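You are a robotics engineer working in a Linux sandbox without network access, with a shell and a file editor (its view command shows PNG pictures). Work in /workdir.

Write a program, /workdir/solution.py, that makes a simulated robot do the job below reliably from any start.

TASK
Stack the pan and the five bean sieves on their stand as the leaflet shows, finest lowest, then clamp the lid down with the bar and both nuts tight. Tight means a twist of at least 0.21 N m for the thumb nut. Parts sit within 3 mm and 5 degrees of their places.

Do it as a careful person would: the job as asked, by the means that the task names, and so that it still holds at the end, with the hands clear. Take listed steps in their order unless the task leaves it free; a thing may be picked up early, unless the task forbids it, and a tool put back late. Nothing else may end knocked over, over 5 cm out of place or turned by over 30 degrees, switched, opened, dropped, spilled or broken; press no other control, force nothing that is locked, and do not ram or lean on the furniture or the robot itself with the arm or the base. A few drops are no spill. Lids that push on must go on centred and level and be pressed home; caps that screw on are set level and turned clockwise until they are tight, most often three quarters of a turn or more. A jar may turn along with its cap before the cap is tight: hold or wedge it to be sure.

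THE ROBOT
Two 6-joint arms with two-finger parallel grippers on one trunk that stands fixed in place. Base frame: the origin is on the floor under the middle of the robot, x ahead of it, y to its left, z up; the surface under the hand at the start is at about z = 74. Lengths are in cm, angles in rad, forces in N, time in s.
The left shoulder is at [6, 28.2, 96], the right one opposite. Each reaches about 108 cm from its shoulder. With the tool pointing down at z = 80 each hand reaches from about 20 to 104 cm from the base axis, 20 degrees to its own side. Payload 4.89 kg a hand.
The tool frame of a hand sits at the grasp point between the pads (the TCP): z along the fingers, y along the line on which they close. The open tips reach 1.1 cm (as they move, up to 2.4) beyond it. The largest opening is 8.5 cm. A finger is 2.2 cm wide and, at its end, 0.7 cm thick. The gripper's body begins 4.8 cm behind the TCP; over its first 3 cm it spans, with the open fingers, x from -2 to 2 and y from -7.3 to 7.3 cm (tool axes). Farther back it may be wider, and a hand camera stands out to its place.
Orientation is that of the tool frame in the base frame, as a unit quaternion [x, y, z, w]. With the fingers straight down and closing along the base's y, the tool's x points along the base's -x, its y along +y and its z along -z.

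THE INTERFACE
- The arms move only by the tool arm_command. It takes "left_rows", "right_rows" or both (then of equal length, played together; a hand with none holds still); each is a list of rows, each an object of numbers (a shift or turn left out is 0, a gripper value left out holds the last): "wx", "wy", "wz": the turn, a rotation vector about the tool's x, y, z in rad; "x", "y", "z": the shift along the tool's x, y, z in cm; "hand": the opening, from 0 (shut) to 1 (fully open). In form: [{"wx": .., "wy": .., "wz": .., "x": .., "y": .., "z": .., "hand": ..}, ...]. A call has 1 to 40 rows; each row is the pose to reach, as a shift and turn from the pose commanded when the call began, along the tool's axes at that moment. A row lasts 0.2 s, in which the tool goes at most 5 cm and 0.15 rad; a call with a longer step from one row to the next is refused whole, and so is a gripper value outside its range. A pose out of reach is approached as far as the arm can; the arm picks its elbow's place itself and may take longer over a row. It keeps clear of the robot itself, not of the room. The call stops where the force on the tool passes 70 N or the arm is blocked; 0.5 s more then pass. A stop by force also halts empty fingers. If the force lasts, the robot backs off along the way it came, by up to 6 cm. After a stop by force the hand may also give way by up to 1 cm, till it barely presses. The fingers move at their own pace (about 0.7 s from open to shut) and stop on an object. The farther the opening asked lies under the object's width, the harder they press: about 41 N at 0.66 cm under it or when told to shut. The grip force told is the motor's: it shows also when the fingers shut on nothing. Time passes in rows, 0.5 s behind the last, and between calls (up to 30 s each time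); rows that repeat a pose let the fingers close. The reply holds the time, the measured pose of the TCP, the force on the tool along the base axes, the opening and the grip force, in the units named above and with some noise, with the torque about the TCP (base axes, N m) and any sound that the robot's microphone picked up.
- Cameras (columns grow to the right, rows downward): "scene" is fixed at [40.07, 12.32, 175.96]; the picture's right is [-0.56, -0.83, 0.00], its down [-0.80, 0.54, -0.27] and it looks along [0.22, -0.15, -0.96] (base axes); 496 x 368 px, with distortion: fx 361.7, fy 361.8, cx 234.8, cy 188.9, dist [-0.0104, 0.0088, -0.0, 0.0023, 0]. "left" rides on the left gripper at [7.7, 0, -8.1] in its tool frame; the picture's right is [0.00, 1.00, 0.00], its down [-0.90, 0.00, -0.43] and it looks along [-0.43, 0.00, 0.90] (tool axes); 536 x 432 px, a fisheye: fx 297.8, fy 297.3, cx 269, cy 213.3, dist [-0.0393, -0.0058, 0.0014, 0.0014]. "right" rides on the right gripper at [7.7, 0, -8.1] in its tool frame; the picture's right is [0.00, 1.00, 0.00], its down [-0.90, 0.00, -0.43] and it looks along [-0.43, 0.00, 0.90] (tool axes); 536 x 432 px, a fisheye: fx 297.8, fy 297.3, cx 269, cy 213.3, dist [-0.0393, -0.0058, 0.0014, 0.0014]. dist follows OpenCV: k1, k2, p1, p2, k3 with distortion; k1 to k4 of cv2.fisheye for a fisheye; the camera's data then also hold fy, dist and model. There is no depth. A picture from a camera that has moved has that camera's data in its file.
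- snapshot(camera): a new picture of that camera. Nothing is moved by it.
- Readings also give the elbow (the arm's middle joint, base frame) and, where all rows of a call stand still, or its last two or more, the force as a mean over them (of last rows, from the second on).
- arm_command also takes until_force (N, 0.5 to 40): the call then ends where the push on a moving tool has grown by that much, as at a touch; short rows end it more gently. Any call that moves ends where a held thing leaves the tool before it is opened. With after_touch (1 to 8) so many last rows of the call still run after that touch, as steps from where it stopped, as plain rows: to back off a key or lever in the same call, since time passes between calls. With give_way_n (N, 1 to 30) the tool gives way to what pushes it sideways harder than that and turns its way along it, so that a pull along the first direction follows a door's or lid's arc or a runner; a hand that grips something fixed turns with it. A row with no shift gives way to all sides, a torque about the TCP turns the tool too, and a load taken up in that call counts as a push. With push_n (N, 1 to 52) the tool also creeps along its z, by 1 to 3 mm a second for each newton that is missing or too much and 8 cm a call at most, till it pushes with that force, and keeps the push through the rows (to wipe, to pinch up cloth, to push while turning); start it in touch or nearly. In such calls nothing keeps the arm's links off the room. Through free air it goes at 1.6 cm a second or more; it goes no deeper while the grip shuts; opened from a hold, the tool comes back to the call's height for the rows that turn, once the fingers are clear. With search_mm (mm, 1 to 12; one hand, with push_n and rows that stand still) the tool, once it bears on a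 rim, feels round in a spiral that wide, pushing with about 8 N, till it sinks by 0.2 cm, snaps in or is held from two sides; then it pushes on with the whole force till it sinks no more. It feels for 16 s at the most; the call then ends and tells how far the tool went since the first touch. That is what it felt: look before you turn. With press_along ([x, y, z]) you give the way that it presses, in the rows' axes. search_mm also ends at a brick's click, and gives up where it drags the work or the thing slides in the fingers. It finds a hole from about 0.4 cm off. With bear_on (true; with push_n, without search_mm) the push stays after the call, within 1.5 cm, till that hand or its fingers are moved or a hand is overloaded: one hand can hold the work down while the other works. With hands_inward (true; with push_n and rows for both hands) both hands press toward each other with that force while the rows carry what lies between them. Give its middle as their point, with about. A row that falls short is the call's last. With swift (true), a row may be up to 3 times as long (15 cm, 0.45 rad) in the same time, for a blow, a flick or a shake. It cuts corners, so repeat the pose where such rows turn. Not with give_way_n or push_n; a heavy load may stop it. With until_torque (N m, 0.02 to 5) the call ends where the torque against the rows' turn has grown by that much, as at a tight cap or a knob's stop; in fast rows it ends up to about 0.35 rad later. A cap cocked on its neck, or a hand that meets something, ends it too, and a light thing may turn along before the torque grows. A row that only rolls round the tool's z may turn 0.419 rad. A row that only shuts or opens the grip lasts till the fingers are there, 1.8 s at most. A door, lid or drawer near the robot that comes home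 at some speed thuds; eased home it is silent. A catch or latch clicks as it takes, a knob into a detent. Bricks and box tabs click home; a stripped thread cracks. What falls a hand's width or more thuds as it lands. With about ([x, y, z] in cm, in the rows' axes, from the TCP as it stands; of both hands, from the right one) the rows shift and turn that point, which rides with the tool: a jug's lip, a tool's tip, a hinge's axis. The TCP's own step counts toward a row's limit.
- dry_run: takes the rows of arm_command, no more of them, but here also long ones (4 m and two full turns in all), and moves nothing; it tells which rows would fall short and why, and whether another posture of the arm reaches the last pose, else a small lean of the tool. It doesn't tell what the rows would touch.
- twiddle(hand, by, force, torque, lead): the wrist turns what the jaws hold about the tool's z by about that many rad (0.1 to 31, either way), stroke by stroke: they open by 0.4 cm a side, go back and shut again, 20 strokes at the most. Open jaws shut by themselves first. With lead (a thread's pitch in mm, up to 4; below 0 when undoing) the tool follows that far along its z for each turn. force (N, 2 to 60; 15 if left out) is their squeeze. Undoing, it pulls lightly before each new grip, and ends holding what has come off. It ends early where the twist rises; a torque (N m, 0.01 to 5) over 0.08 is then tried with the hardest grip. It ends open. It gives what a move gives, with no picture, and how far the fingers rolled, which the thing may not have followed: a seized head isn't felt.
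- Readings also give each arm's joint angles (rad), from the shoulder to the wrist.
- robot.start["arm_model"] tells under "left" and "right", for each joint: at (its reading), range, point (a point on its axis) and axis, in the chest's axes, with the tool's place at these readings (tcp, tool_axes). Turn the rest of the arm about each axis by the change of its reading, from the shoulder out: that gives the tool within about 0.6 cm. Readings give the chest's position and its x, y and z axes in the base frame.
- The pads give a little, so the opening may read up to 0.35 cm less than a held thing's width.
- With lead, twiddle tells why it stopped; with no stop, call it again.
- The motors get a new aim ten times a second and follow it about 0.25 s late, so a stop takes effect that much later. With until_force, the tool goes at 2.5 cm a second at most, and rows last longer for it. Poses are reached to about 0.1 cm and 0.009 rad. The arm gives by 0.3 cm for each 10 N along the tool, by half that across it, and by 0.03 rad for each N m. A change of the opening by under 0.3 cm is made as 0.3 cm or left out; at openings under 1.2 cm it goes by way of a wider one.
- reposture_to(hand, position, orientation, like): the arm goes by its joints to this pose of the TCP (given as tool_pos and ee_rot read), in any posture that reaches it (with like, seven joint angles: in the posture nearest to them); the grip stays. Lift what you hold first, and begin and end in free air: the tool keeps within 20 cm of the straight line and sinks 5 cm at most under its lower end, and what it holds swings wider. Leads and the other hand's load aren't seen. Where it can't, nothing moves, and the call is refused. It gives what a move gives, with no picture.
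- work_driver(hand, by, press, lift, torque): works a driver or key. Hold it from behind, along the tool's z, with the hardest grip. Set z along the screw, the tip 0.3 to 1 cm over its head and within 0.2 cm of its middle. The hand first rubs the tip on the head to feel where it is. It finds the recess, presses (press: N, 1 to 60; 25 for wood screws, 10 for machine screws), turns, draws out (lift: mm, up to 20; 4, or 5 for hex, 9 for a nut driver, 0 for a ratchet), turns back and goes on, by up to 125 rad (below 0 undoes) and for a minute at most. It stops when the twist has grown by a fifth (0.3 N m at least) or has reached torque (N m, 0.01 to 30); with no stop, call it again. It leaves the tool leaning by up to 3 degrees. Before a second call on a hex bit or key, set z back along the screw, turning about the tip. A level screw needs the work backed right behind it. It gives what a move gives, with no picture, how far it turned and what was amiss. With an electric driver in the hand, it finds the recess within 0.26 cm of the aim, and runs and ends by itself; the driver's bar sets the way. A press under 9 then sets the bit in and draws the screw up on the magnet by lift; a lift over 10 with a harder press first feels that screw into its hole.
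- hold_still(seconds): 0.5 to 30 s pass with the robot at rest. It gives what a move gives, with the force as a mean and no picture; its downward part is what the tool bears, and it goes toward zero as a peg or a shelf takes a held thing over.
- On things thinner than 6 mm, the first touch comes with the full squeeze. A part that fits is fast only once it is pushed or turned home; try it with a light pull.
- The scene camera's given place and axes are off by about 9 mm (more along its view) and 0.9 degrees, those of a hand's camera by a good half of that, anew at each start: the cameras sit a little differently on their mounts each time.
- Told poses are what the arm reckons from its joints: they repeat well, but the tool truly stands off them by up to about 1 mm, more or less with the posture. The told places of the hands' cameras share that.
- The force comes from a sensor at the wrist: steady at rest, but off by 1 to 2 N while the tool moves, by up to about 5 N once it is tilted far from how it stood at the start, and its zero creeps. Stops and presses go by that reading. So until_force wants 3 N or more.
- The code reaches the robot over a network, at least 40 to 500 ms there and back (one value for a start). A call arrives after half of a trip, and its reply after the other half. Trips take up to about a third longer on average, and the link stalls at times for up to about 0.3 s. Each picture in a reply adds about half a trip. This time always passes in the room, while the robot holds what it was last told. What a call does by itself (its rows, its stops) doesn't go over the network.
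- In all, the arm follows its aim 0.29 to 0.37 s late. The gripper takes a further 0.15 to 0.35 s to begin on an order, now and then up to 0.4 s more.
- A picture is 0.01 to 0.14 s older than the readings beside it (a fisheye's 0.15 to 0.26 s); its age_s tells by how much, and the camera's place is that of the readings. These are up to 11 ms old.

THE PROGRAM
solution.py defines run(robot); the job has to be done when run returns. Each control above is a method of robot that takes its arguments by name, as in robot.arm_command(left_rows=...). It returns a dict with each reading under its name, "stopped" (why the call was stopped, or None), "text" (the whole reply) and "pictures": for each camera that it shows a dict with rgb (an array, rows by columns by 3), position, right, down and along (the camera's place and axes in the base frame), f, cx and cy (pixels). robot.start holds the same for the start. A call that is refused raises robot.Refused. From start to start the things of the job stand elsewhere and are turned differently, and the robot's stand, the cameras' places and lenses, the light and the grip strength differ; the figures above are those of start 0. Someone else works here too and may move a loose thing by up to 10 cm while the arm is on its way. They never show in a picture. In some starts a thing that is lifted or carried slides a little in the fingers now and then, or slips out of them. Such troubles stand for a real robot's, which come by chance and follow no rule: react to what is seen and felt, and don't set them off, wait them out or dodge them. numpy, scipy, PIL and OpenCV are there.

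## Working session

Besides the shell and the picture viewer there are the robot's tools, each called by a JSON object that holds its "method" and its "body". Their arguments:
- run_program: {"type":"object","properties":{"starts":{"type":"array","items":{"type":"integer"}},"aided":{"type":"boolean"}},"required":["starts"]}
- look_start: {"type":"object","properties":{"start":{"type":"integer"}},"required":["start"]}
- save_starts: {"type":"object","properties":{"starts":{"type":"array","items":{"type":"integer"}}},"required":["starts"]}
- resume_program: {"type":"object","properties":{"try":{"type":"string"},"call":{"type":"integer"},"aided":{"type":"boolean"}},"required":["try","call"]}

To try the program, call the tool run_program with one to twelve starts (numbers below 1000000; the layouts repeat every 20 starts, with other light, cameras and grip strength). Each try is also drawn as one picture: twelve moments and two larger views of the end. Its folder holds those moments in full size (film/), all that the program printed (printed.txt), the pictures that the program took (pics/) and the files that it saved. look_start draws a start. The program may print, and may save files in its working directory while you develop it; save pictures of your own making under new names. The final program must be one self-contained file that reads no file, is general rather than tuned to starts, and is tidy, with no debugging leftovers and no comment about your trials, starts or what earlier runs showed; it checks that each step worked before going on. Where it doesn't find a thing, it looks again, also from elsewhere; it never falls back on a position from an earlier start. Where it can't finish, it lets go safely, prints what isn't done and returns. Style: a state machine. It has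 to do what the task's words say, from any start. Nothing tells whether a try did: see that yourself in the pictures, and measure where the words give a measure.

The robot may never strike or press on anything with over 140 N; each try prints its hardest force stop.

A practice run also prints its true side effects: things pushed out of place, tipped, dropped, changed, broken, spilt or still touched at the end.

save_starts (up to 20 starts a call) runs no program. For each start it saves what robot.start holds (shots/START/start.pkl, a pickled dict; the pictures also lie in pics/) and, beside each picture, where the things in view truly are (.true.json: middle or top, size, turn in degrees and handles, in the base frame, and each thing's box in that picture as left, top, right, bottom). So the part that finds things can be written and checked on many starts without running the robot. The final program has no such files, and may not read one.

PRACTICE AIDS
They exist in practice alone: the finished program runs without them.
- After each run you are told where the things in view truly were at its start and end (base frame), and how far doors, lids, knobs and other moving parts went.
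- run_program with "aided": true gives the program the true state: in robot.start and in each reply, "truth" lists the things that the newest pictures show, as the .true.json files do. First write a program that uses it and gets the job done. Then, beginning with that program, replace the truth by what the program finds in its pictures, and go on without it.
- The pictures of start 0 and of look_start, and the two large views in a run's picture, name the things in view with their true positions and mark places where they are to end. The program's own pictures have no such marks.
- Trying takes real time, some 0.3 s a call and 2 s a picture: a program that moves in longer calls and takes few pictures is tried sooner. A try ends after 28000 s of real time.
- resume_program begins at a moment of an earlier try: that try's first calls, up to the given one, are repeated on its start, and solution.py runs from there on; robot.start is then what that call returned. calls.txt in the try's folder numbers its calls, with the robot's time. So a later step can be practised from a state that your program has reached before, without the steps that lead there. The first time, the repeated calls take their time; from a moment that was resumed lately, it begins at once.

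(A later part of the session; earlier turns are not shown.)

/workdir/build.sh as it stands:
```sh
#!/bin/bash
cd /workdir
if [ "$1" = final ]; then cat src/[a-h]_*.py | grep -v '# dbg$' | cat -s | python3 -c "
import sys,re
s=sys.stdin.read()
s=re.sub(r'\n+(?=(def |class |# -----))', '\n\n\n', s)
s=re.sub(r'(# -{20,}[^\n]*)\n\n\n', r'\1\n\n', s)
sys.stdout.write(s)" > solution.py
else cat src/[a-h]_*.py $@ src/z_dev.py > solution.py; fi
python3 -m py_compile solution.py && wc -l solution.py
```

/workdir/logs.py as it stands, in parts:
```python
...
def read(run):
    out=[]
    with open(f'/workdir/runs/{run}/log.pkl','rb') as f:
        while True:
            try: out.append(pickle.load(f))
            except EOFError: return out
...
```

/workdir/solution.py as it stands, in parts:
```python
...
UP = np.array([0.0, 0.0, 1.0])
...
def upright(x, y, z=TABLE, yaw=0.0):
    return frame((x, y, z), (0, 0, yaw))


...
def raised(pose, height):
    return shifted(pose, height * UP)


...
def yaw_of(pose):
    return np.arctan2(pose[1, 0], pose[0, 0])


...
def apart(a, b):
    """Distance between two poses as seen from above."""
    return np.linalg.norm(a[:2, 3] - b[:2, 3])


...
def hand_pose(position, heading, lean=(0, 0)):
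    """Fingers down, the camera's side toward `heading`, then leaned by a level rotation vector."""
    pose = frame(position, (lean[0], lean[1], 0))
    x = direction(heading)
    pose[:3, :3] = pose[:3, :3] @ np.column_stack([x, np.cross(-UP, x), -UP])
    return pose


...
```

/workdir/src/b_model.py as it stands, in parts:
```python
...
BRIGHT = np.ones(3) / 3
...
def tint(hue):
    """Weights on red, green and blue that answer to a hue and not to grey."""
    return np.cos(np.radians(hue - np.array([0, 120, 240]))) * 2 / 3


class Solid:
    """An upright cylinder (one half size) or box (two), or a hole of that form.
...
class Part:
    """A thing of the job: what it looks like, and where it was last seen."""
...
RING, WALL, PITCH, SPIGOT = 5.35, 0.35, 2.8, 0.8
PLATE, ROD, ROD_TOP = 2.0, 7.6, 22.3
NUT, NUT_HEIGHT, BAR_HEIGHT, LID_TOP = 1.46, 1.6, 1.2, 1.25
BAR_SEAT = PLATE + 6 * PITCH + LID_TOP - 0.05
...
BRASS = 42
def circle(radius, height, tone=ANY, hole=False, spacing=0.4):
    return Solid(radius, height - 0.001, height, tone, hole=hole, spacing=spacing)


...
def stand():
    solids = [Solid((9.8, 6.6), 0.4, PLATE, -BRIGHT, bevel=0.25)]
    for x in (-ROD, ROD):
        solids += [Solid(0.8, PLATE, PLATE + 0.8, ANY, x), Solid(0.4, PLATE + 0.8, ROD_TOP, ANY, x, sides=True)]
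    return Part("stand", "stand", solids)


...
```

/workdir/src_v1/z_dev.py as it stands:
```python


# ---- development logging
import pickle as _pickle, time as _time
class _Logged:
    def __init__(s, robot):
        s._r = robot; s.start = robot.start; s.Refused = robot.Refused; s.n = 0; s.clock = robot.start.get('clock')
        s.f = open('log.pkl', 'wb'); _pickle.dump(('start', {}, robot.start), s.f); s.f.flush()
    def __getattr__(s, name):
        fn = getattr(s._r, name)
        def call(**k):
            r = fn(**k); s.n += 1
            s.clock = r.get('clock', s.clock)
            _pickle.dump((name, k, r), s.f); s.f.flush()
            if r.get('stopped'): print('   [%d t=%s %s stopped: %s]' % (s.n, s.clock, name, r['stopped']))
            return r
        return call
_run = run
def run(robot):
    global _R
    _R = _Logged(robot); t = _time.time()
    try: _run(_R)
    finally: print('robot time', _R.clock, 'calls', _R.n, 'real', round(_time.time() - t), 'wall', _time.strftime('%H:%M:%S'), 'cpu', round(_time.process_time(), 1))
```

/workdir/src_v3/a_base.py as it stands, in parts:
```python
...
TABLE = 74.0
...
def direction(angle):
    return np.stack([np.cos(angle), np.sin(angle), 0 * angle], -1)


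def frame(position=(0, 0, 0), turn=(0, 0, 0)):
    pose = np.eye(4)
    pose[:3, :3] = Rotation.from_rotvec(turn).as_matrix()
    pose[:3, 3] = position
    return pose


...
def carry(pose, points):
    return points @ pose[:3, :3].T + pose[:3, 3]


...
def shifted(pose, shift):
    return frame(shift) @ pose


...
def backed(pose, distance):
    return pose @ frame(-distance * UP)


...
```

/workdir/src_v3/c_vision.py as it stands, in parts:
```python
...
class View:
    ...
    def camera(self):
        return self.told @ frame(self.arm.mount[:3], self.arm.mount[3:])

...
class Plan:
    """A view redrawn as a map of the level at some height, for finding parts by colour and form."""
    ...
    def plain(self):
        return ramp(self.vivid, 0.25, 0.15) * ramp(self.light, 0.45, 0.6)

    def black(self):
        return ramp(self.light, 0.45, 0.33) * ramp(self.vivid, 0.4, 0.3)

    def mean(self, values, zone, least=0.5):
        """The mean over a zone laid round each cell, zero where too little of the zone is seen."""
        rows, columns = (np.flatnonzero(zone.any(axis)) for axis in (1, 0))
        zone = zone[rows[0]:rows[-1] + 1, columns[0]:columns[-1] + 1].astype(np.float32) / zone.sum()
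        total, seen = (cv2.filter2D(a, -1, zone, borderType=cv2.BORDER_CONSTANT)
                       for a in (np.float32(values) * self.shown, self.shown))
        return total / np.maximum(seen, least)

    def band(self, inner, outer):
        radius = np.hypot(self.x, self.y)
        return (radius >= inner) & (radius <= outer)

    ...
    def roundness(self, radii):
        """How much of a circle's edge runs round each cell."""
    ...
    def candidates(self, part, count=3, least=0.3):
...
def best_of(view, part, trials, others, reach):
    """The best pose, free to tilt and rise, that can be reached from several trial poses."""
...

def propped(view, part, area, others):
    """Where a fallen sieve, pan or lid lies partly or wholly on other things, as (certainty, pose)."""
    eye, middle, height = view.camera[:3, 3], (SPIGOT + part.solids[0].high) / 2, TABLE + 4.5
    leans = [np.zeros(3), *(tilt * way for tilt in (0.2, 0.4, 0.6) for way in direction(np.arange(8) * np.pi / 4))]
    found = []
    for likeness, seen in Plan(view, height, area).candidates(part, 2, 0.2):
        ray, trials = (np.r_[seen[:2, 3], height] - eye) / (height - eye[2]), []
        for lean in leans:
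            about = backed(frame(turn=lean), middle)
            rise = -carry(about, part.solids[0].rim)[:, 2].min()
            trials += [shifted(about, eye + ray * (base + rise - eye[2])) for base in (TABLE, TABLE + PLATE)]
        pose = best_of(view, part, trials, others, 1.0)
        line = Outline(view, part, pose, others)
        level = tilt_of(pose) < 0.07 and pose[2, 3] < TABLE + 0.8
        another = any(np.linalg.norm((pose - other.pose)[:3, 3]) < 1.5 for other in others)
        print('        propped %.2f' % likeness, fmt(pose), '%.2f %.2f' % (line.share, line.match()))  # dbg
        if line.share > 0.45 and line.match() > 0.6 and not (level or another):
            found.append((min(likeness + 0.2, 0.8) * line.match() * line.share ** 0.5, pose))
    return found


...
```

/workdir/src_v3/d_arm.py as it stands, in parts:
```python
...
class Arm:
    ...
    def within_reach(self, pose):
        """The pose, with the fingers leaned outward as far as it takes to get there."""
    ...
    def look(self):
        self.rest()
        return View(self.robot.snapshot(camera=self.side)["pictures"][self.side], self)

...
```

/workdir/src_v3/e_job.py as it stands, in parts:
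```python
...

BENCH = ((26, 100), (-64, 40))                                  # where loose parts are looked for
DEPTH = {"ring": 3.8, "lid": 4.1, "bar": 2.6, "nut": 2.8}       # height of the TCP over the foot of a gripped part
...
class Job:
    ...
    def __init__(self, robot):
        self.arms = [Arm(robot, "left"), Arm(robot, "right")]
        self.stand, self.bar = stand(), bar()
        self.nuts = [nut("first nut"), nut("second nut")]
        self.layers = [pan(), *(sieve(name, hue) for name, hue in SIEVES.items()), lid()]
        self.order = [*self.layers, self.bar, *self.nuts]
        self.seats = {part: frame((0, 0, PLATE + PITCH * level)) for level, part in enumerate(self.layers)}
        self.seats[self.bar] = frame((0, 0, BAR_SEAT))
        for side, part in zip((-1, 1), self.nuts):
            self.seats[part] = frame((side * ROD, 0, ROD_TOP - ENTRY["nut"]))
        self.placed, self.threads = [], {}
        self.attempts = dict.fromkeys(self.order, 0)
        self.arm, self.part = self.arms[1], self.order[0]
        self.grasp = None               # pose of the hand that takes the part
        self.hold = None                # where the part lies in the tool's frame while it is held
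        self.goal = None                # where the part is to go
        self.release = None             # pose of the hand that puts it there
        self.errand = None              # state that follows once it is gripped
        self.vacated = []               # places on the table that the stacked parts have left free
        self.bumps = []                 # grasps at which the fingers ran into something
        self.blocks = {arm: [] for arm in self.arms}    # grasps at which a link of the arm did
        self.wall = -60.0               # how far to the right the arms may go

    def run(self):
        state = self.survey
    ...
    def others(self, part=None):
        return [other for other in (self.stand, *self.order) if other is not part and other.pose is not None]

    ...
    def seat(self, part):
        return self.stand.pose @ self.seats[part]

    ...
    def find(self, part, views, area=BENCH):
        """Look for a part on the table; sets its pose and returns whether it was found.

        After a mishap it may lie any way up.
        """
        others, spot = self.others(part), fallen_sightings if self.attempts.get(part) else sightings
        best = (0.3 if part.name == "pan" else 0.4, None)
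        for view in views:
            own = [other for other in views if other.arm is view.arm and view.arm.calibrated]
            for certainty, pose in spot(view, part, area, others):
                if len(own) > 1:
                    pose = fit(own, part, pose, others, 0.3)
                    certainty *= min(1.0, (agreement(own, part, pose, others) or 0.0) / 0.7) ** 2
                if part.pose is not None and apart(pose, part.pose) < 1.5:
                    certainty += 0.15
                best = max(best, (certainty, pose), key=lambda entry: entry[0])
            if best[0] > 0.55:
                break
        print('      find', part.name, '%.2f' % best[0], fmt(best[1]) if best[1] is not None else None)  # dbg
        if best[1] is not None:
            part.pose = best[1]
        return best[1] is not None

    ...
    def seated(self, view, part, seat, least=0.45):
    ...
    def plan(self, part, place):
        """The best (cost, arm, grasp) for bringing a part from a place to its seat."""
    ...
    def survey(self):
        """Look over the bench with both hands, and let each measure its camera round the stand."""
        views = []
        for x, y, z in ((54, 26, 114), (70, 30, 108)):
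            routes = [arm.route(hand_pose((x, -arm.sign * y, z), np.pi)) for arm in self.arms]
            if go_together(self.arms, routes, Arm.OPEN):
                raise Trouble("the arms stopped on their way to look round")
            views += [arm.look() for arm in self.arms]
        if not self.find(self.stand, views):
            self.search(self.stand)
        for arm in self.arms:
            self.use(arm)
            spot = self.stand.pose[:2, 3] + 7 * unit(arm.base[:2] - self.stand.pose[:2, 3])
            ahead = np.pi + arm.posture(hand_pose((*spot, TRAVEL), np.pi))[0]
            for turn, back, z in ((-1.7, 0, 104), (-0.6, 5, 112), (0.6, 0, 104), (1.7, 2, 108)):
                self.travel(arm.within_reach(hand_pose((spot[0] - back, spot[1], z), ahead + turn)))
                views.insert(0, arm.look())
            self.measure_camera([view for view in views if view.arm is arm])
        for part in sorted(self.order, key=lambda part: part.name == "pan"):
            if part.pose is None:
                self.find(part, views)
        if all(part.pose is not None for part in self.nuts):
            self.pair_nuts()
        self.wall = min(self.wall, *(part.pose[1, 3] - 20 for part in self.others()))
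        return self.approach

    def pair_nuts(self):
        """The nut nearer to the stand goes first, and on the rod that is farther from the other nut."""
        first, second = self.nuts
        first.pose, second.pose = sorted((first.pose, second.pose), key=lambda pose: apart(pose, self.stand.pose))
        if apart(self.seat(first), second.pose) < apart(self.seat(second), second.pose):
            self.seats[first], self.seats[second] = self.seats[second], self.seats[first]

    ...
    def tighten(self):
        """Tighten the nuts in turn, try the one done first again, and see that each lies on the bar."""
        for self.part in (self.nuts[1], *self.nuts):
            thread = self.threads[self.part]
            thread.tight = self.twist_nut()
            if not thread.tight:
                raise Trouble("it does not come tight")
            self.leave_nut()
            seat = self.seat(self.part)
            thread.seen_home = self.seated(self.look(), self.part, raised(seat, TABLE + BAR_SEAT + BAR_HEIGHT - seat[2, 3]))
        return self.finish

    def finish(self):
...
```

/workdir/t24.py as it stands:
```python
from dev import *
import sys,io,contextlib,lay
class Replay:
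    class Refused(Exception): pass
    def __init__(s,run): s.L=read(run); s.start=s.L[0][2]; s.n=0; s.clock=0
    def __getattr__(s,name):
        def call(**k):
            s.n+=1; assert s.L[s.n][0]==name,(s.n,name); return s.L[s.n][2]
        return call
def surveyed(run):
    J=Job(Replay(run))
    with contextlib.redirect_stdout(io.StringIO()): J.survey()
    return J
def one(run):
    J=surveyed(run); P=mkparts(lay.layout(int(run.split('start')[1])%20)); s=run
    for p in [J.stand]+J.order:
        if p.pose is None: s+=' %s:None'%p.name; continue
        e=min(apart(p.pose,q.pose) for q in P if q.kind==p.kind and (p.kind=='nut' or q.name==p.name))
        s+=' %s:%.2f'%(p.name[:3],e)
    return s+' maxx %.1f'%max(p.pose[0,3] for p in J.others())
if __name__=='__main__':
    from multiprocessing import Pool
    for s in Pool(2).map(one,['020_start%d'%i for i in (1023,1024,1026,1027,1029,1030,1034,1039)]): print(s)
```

```bash
cd /workdir && python3 - <<'E'
p='src/c_vision.py'; s=open(p).read()
old=s[s.index("def propped("):s.index("        pose = best_of(view, part, trials, others, 1.0)")]
new='''def propped(view, part, area, others):
    """Where a fallen sieve, pan or lid lies partly or wholly on other things, as (certainty, pose)."""
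    eye, middle, height = view.camera[:3, 3], (SPIGOT + part.solids[0].high) / 2, TABLE + 4.5
    leans = [np.zeros(3), *(tilt * way for tilt in (0.2, 0.4, 0.6) for way in direction(np.arange(8) * np.pi / 4))]
    guesses = [(0.4, [part.pose])] if part.pose is not None and part.pose[2, 3] < height else []
    for likeness, seen in Plan(view, height, area).candidates(part, 2, 0.2):
        ray, trials = (np.r_[seen[:2, 3], height] - eye) / (height - eye[2]), []
        for lean in leans:
            about = backed(frame(turn=lean), middle)
            rise = -carry(about, part.solids[0].rim)[:, 2].min()
            trials += [shifted(about, eye + ray * (base + rise - eye[2])) for base in (TABLE, TABLE + PLATE)]
        guesses.append((likeness, trials))
    found = []
    for likeness, trials in guesses:
'''
s=s.replace(old,new); open(p,'w').write(s)
p='src/e_job.py'; s=open(p).read()
s=s.replace('''        others, spot = self.others(part), fallen_sightings if self.attempts.get(part) else sightings
        best = (0.3 if part.name == "pan" else 0.4, None)
        for view in views:
            own = [other for other in views if other.arm is view.arm and view.arm.calibrated]
            for certainty, pose in spot(view, part, area, others):
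''','''        others, fallen = self.others(part), self.attempts.get(part)
        area = ((area[0][0], min(area[0][1], self.back)), area[1])
        best = (0.3 if part.name == "pan" else 0.5 if fallen and part.kind == "nut" else 0.4, None)
        for view in views:
            own = [other for other in views if other.arm is view.arm and view.arm.calibrated]
            for certainty, pose in (fallen_sightings if fallen else sightings)(view, part, area, others):
''')
s=s.replace('''        self.wall = -60.0               # how far to the right the arms may go
''','''        self.wall = -60.0               # how far to the right the arms may go
        self.back = np.inf              # how far ahead a part can lie
''')
s=s.replace('''        if all(part.pose is not None for part in self.nuts):
            self.pair_nuts()
''','''        if all(part.pose is not None for part in self.order):
            self.pair_nuts()
            self.back = max(part.pose[0, 3] for part in self.others()) + 11
''')
s=s.replace("BENCH = ((26, 100), (-64, 40)) ","BENCH = ((24, 104), (-66, 40)) ")
open(p,'w').write(s)
E
grep -n "np.mean(BENCH" src/e_job.py; python3 mock.py 3 2>&1 | tail -3; time python3 t24.py
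```

```text
275:        places = [(max(0.0, 22 - apart(place, self.stand.pose)) + 0.15 * np.linalg.norm(place[:2, 3] - np.mean(BENCH, 1)), place)
== finish second nut right t 485.4999999999844 call 181
Done: pan, sieves and lid are stacked, and the bar is clamped with both nuts tight.
490.79999999998415 182
020_start1023 sta:0.17 pan:0.16 blu:0.16 gre:0.13 yel:0.13 ora:0.10 red:0.16 lid:0.16 bar:0.12 fir:0.10 sec:0.11 maxx 78.4
020_start1024 sta:0.18 pan:0.09 blu:0.39 gre:0.17 yel:0.31 ora:0.27 red:0.25 lid:0.16 bar:0.16 fir:0.15 sec:0.14 maxx 78.8
020_start1026 sta:0.18 pan:0.24 blu:0.05 gre:0.25 yel:0.21 ora:0.15 red:0.10 lid:0.21 bar:0.22 fir:0.17 sec:0.24 maxx 83.5
020_start1027 sta:0.04 pan:0.11 blu:0.16 gre:0.14 yel:0.02 ora:0.14 red:0.05 lid:0.10 bar:0.07 fir:0.01 sec:0.11 maxx 73.8
020_start1029 sta:0.10 pan:0.17 blu:0.05 gre:0.12 yel:0.10 ora:0.13 red:0.07 lid:0.12 bar:0.07 fir:0.09 sec:0.11 maxx 83.6
020_start1030 sta:0.07 pan:0.20 blu:0.16 gre:0.02 yel:0.22 ora:0.14 red:0.16 lid:0.04 bar:0.07 fir:0.10 sec:0.10 maxx 84.3
020_start1034 sta:0.07 pan:0.06 blu:0.11 gre:0.09 yel:0.17 ora:0.17 red:0.07 lid:0.08 bar:1.24 fir:0.06 sec:0.09 maxx 73.6
020_start1039 sta:0.11 pan:0.08 blu:0.29 gre:0.08 yel:0.25 ora:0.18 red:0.21 lid:0.08 bar:0.15 fir:0.05 sec:0.17 maxx 78.5
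real	1m11.986s
user	2m17.762s
sys	0m1.190s
```

```bash
cd /workdir && python3 - <<'E'
p='src/e_job.py'; s=open(p).read()
s=s.replace('''        if all(part.pose is not None for part in self.order):
            self.pair_nuts()
            self.back''','''        if all(part.pose is not None for part in self.nuts):
            self.pair_nuts()
        if all(part.pose is not None for part in self.order):
            self.back''')
open(p,'w').write(s)
E
./build.sh final; awk 'length>120{print FILENAME": "FNR": "length": "$0}' solution.py; python3 -m pyflakes solution.py 2>&1 | head; python3 - <<'E'
import ast,re
s=open('/workdir/solution.py').read(); t=ast.parse(s)
names=set()
for n in ast.walk(t):
    if isinstance(n,(ast.FunctionDef,ast.ClassDef)): names.add(n.name)
    if isinstance(n,ast.Name) and isinstance(n.ctx,ast.Store): names.add(n.id)
    if isinstance(n,ast.Attribute) and isinstance(n.ctx,ast.Store): names.add(n.attr)
print([n for n in names if len(re.findall(r'\b%s\b'%n,s))<2])
E
```

```text
1610 solution.py
solution.py: 238: 122:     holes = [Solid(radius, 0.05, BAR_HEIGHT, -BRIGHT, x, hole=True) for radius, x in ((0.5, -ROD), (1.05, 0), (0.5, ROD))]
solution.py: 243: 122:     return Part(name, "nut", [Solid(NUT, 0.4, NUT_HEIGHT, tint(BRASS), spacing=0.3), circle(NUT, NUT_HEIGHT, spacing=0.3),
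solution.py: 558: 121:             floor = self.mean(self.plain(), self.band(0, 5.0)) ** 4 * (1 - self.mean(self.black(), self.band(0, 3)) * 15)
solution.py: 792: 127:         corners = [self.within_reach(raised(end, level - end[2, 3])) for end in (self.pose, target) if end[2, 3] < level - 0.3]
solution.py: 820: 125:         faces = [(-2, 2, 0, inner, -4.8), (-1.1, 1.1, inner, inner + 0.7, tip), (-1.35, 1.35, inner, inner + 1.5, tip - 1.4),
solution.py: 889: 121: FREE_RUN = 36.0                                                 # rad that a nut turns and is still just clear of the bar
solution.py: 1083: 131:         bumped = sum(np.exp(-(apart(pose, bump) / 3) ** 2 - (2 * np.sin(yaw_of(pose) - yaw_of(bump))) ** 2) for bump in self.bumps)
solution.py: 1094: 124:         return [(0.5 * abs(offset[0]) + 5 * abs(lean), place @ hand_pose((DEPTH[part.kind] + 0.4 * makeshift) * UP, heading)
solution.py: 1135: 122:                     options.append((cost + self.plan(part, place)[0] + 0.3 * distance, arm, grasp, shifted(grasp, shift)))
solution.py: 1150: 129:         places = [(max(0.0, 22 - apart(place, self.stand.pose)) + 0.15 * np.linalg.norm(place[:2, 3] - np.mean(BENCH, 1)), place)
solution.py: 1559: 124:             thread.seen_home = self.seated(self.look(), self.part, raised(seat, TABLE + BAR_SEAT + BAR_HEIGHT - seat[2, 3]))
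python3.13: No module named pyflakes
[]
```

```bash
cd /workdir && python3 - <<'E'
def sub(p,pairs):
    s=open(p).read()
    for a,b in pairs:
        assert s.count(a)==1,(p,a)
        s=s.replace(a,b)
    open(p,'w').write(s)
sub('src/b_model.py',[
('''    holes = [Solid(radius, 0.05, BAR_HEIGHT, -BRIGHT, x, hole=True) for radius, x in ((0.5, -ROD), (1.05, 0), (0.5, ROD))]
''','''    holes = [Solid(radius, 0.05, BAR_HEIGHT, -BRIGHT, x, hole=True)
             for radius, x in ((0.5, -ROD), (1.05, 0), (0.5, ROD))]
'''),
('''    return Part(name, "nut", [Solid(NUT, 0.4, NUT_HEIGHT, tint(BRASS), spacing=0.3), circle(NUT, NUT_HEIGHT, spacing=0.3),
                              circle(0.42, NUT_HEIGHT, BRIGHT, hole=True)])
''','''    return Part(name, "nut", [Solid(NUT, 0.4, NUT_HEIGHT, tint(BRASS), spacing=0.3),
                              circle(NUT, NUT_HEIGHT, spacing=0.3), circle(0.42, NUT_HEIGHT, BRIGHT, hole=True)])
''')])
sub('src/c_vision.py',[
('''            floor = self.mean(self.plain(), self.band(0, 5.0)) ** 4 * (1 - self.mean(self.black(), self.band(0, 3)) * 15)
            score = 1.5 * self.roundness((RING - WALL, RING)) * floor
''','''            floor, knob = self.mean(self.plain(), self.band(0, 5.0)), self.mean(self.black(), self.band(0, 3))
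            score = 1.5 * self.roundness((RING - WALL, RING)) * floor ** 4 * (1 - 15 * knob)
''')])
sub('src/d_arm.py',[
('''        corners = [self.within_reach(raised(end, level - end[2, 3])) for end in (self.pose, target) if end[2, 3] < level - 0.3]
        return [*corners, target]
''','''        low = [end for end in (self.pose, target) if end[2, 3] < level - 0.3]
        return [*(self.within_reach(raised(end, level - end[2, 3])) for end in low), target]
'''),
('''        faces = [(-2, 2, 0, inner, -4.8), (-1.1, 1.1, inner, inner + 0.7, tip), (-1.35, 1.35, inner, inner + 1.5, tip - 1.4),
                 (-2, 2, inner, inner + 2.5, -2.0), (-2, 2, inner, min(inner + 4.3, 7.3), -3.5),
                 (-2, 2, inner, 6.5 + 0.1 * opening, -5.0), (-5.7, 10, 0, 2, -7.5)]
''','''        faces = [(-2, 2, 0, inner, -4.8), (-1.1, 1.1, inner, inner + 0.7, tip),
                 (-1.35, 1.35, inner, inner + 1.5, tip - 1.4), (-2, 2, inner, inner + 2.5, -2.0),
                 (-2, 2, inner, min(inner + 4.3, 7.3), -3.5), (-2, 2, inner, 6.5 + 0.1 * opening, -5.0),
                 (-5.7, 10, 0, 2, -7.5)]
''')])
sub('src/e_job.py',[
("# rad that a nut turns and is still just clear of the bar","# rad that a nut turns, ending just clear of the bar"),
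('''        bumped = sum(np.exp(-(apart(pose, bump) / 3) ** 2 - (2 * np.sin(yaw_of(pose) - yaw_of(bump))) ** 2) for bump in self.bumps)
''','''        bumped = sum(np.exp(-(apart(pose, bump) / 3) ** 2 - (2 * np.sin(yaw_of(pose) - yaw_of(bump))) ** 2)
                     for bump in self.bumps)
'''),
('''        return [(0.5 * abs(offset[0]) + 5 * abs(lean), place @ hand_pose((DEPTH[part.kind] + 0.4 * makeshift) * UP, heading)
                 @ frame(offset) @ frame(2 * UP, (0, lean, 0)) @ frame(-2 * UP))
''','''        height = DEPTH[part.kind] + 0.4 * makeshift
        return [(0.5 * abs(offset[0]) + 5 * abs(lean),
                 backed(place @ hand_pose(height * UP, heading) @ frame(offset + 2 * UP, (0, lean, 0)), 2))
'''),
('''                    options.append((cost + self.plan(part, place)[0] + 0.3 * distance, arm, grasp, shifted(grasp, shift)))
''','''                    total = cost + self.plan(part, place)[0] + 0.3 * distance
                    options.append((total, arm, grasp, shifted(grasp, shift)))
'''),
('''        places = [(max(0.0, 22 - apart(place, self.stand.pose)) + 0.15 * np.linalg.norm(place[:2, 3] - np.mean(BENCH, 1)), place)
                  for place in self.vacated]
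''','''        central = upright(*np.mean(BENCH, 1))
        places = [(max(0.0, 22 - apart(place, self.stand.pose)) + 0.15 * apart(place, central), place)
                  for place in self.vacated]
'''),
('''            seat = self.seat(self.part)
            thread.seen_home = self.seated(self.look(), self.part, raised(seat, TABLE + BAR_SEAT + BAR_HEIGHT - seat[2, 3]))
''','''            seat = self.seat(self.part)
            home = raised(seat, TABLE + BAR_SEAT + BAR_HEIGHT - seat[2, 3])
            thread.seen_home = self.seated(self.look(), self.part, home)
''')])
E
./build.sh final; awk 'length>120{print FILENAME": "FNR": "length": "$0}' solution.py; python3 mock.py 3 2>&1 | tail -2; python3 t6.py > o6.txt 2>&1; diff o6.txt o4_after.txt | head -20; head -5 o6.txt
```

```text
1617 solution.py
Done: pan, sieves and lid are stacked, and the bar is clamped with both nuts tight.
490.79999999998415 182
1,3c1,3
<  0 bar r c11 g0.5|fir r c6 g6.3|sec r c5 g9.0| 7.2s
<  1 lid r c8 g1.3|DRAG bar([-4. -8.] c23 g0.3 lean0.0)bar r c4 g4.3|fir r c5 g9.0|sec r c6 g8.6| 15.1s
<  2 bar l c5 g4.6|fir r c7 g3.1|sec r c5 g9.0| 7.1s
---
>  0 bar r c11 g0.5|fir r c6 g6.3|sec r c5 g9.0| 5.4s
>  1 lid r c8 g1.3|DRAG bar([-4. -8.] c23 g0.3 lean0.0)bar r c4 g4.3|fir r c5 g9.0|sec r c6 g8.6| 15.2s
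>  2 bar l c5 g4.6|fir r c7 g3.1|sec r c5 g9.0| 6.0s
5,20c5,20
<  4 bar r c4 g7.9|fir r c6 g4.0|sec r c5 g9.0| 7.2s
<  5 lid r c8 g1.2|bar r c4 g7.4|fir r c5 g3.9|sec r c5 g9.0| 6.7s
<  6 lid r c9 g1.2|bar r c5 g9.0|fir r c6 g3.1|sec r c5 g9.0| 6.4s
<  7 lid r c6 g1.4|DRAG bar([-6.  0.] c21 g0.3 lean0.0)bar r c4 g3.8|fir r c6 g2.6|sec r c4 g4.4| 13.8s
<  8 lid r c7 g1.0|bar r c4 g8.5|fir r c5 g4.6|sec r c5 g9.0| 6.8s
<  9 lid r c9 g1.2|bar r c5 g3.2|fir r c10 g0.8|DRAG sec([-3. -5.] c13 g1.8 lean0.3)sec r c6 g3.0| 22.9s
< 10 bar r c3 g4.6|fir r c6 g3.1|sec r c5 g3.2| 6.6s
< 11 bar r c4 g5.9|fir r c4 g9.0|sec r c10 g9.0| 8.1s
< 12 bar l c4 g9.0|fir l c6 g3.1|sec r c8 g1.7| 7.8s
< 13 bar r c4 g9.0|fir r c5 g4.8|sec r c6 g6.2| 7.4s
< 14 DRAG bar([-5. -3.] c22 g0.3 lean0.0)bar r c4 g3.1|fir l c11 g0.8|sec r c6 g3.9| 17.5s
 0 bar r c11 g0.5|fir r c6 g6.3|sec r c5 g9.0| 7.2s
 1 lid r c8 g1.3|DRAG bar([-4. -8.] c23 g0.3 lean0.0)bar r c4 g4.3|fir r c5 g9.0|sec r c6 g8.6| 15.1s
 2 bar l c5 g4.6|fir r c7 g3.1|sec r c5 g9.0| 7.1s
 3 bar l c4 g5.5|fir r c9 g1.5|sec r c5 g5.8| 6.2s
 4 bar r c4 g7.9|fir r c6 g4.0|sec r c5 g9.0| 7.2s
```

```bash
cd /workdir && diff <(sed 's/ [0-9.]*s$//' o6.txt) <(sed 's/ [0-9.]*s$//' o4_after.txt) && echo same; ./build.sh; rm -rf src_v4; cp -r src src_v4; df -h /workdir | tail -1; du -sh runs
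```

```text
same
1673 solution.py
/dev/vda        252G  6.5G   75G   9% /
4.9G	runs
```

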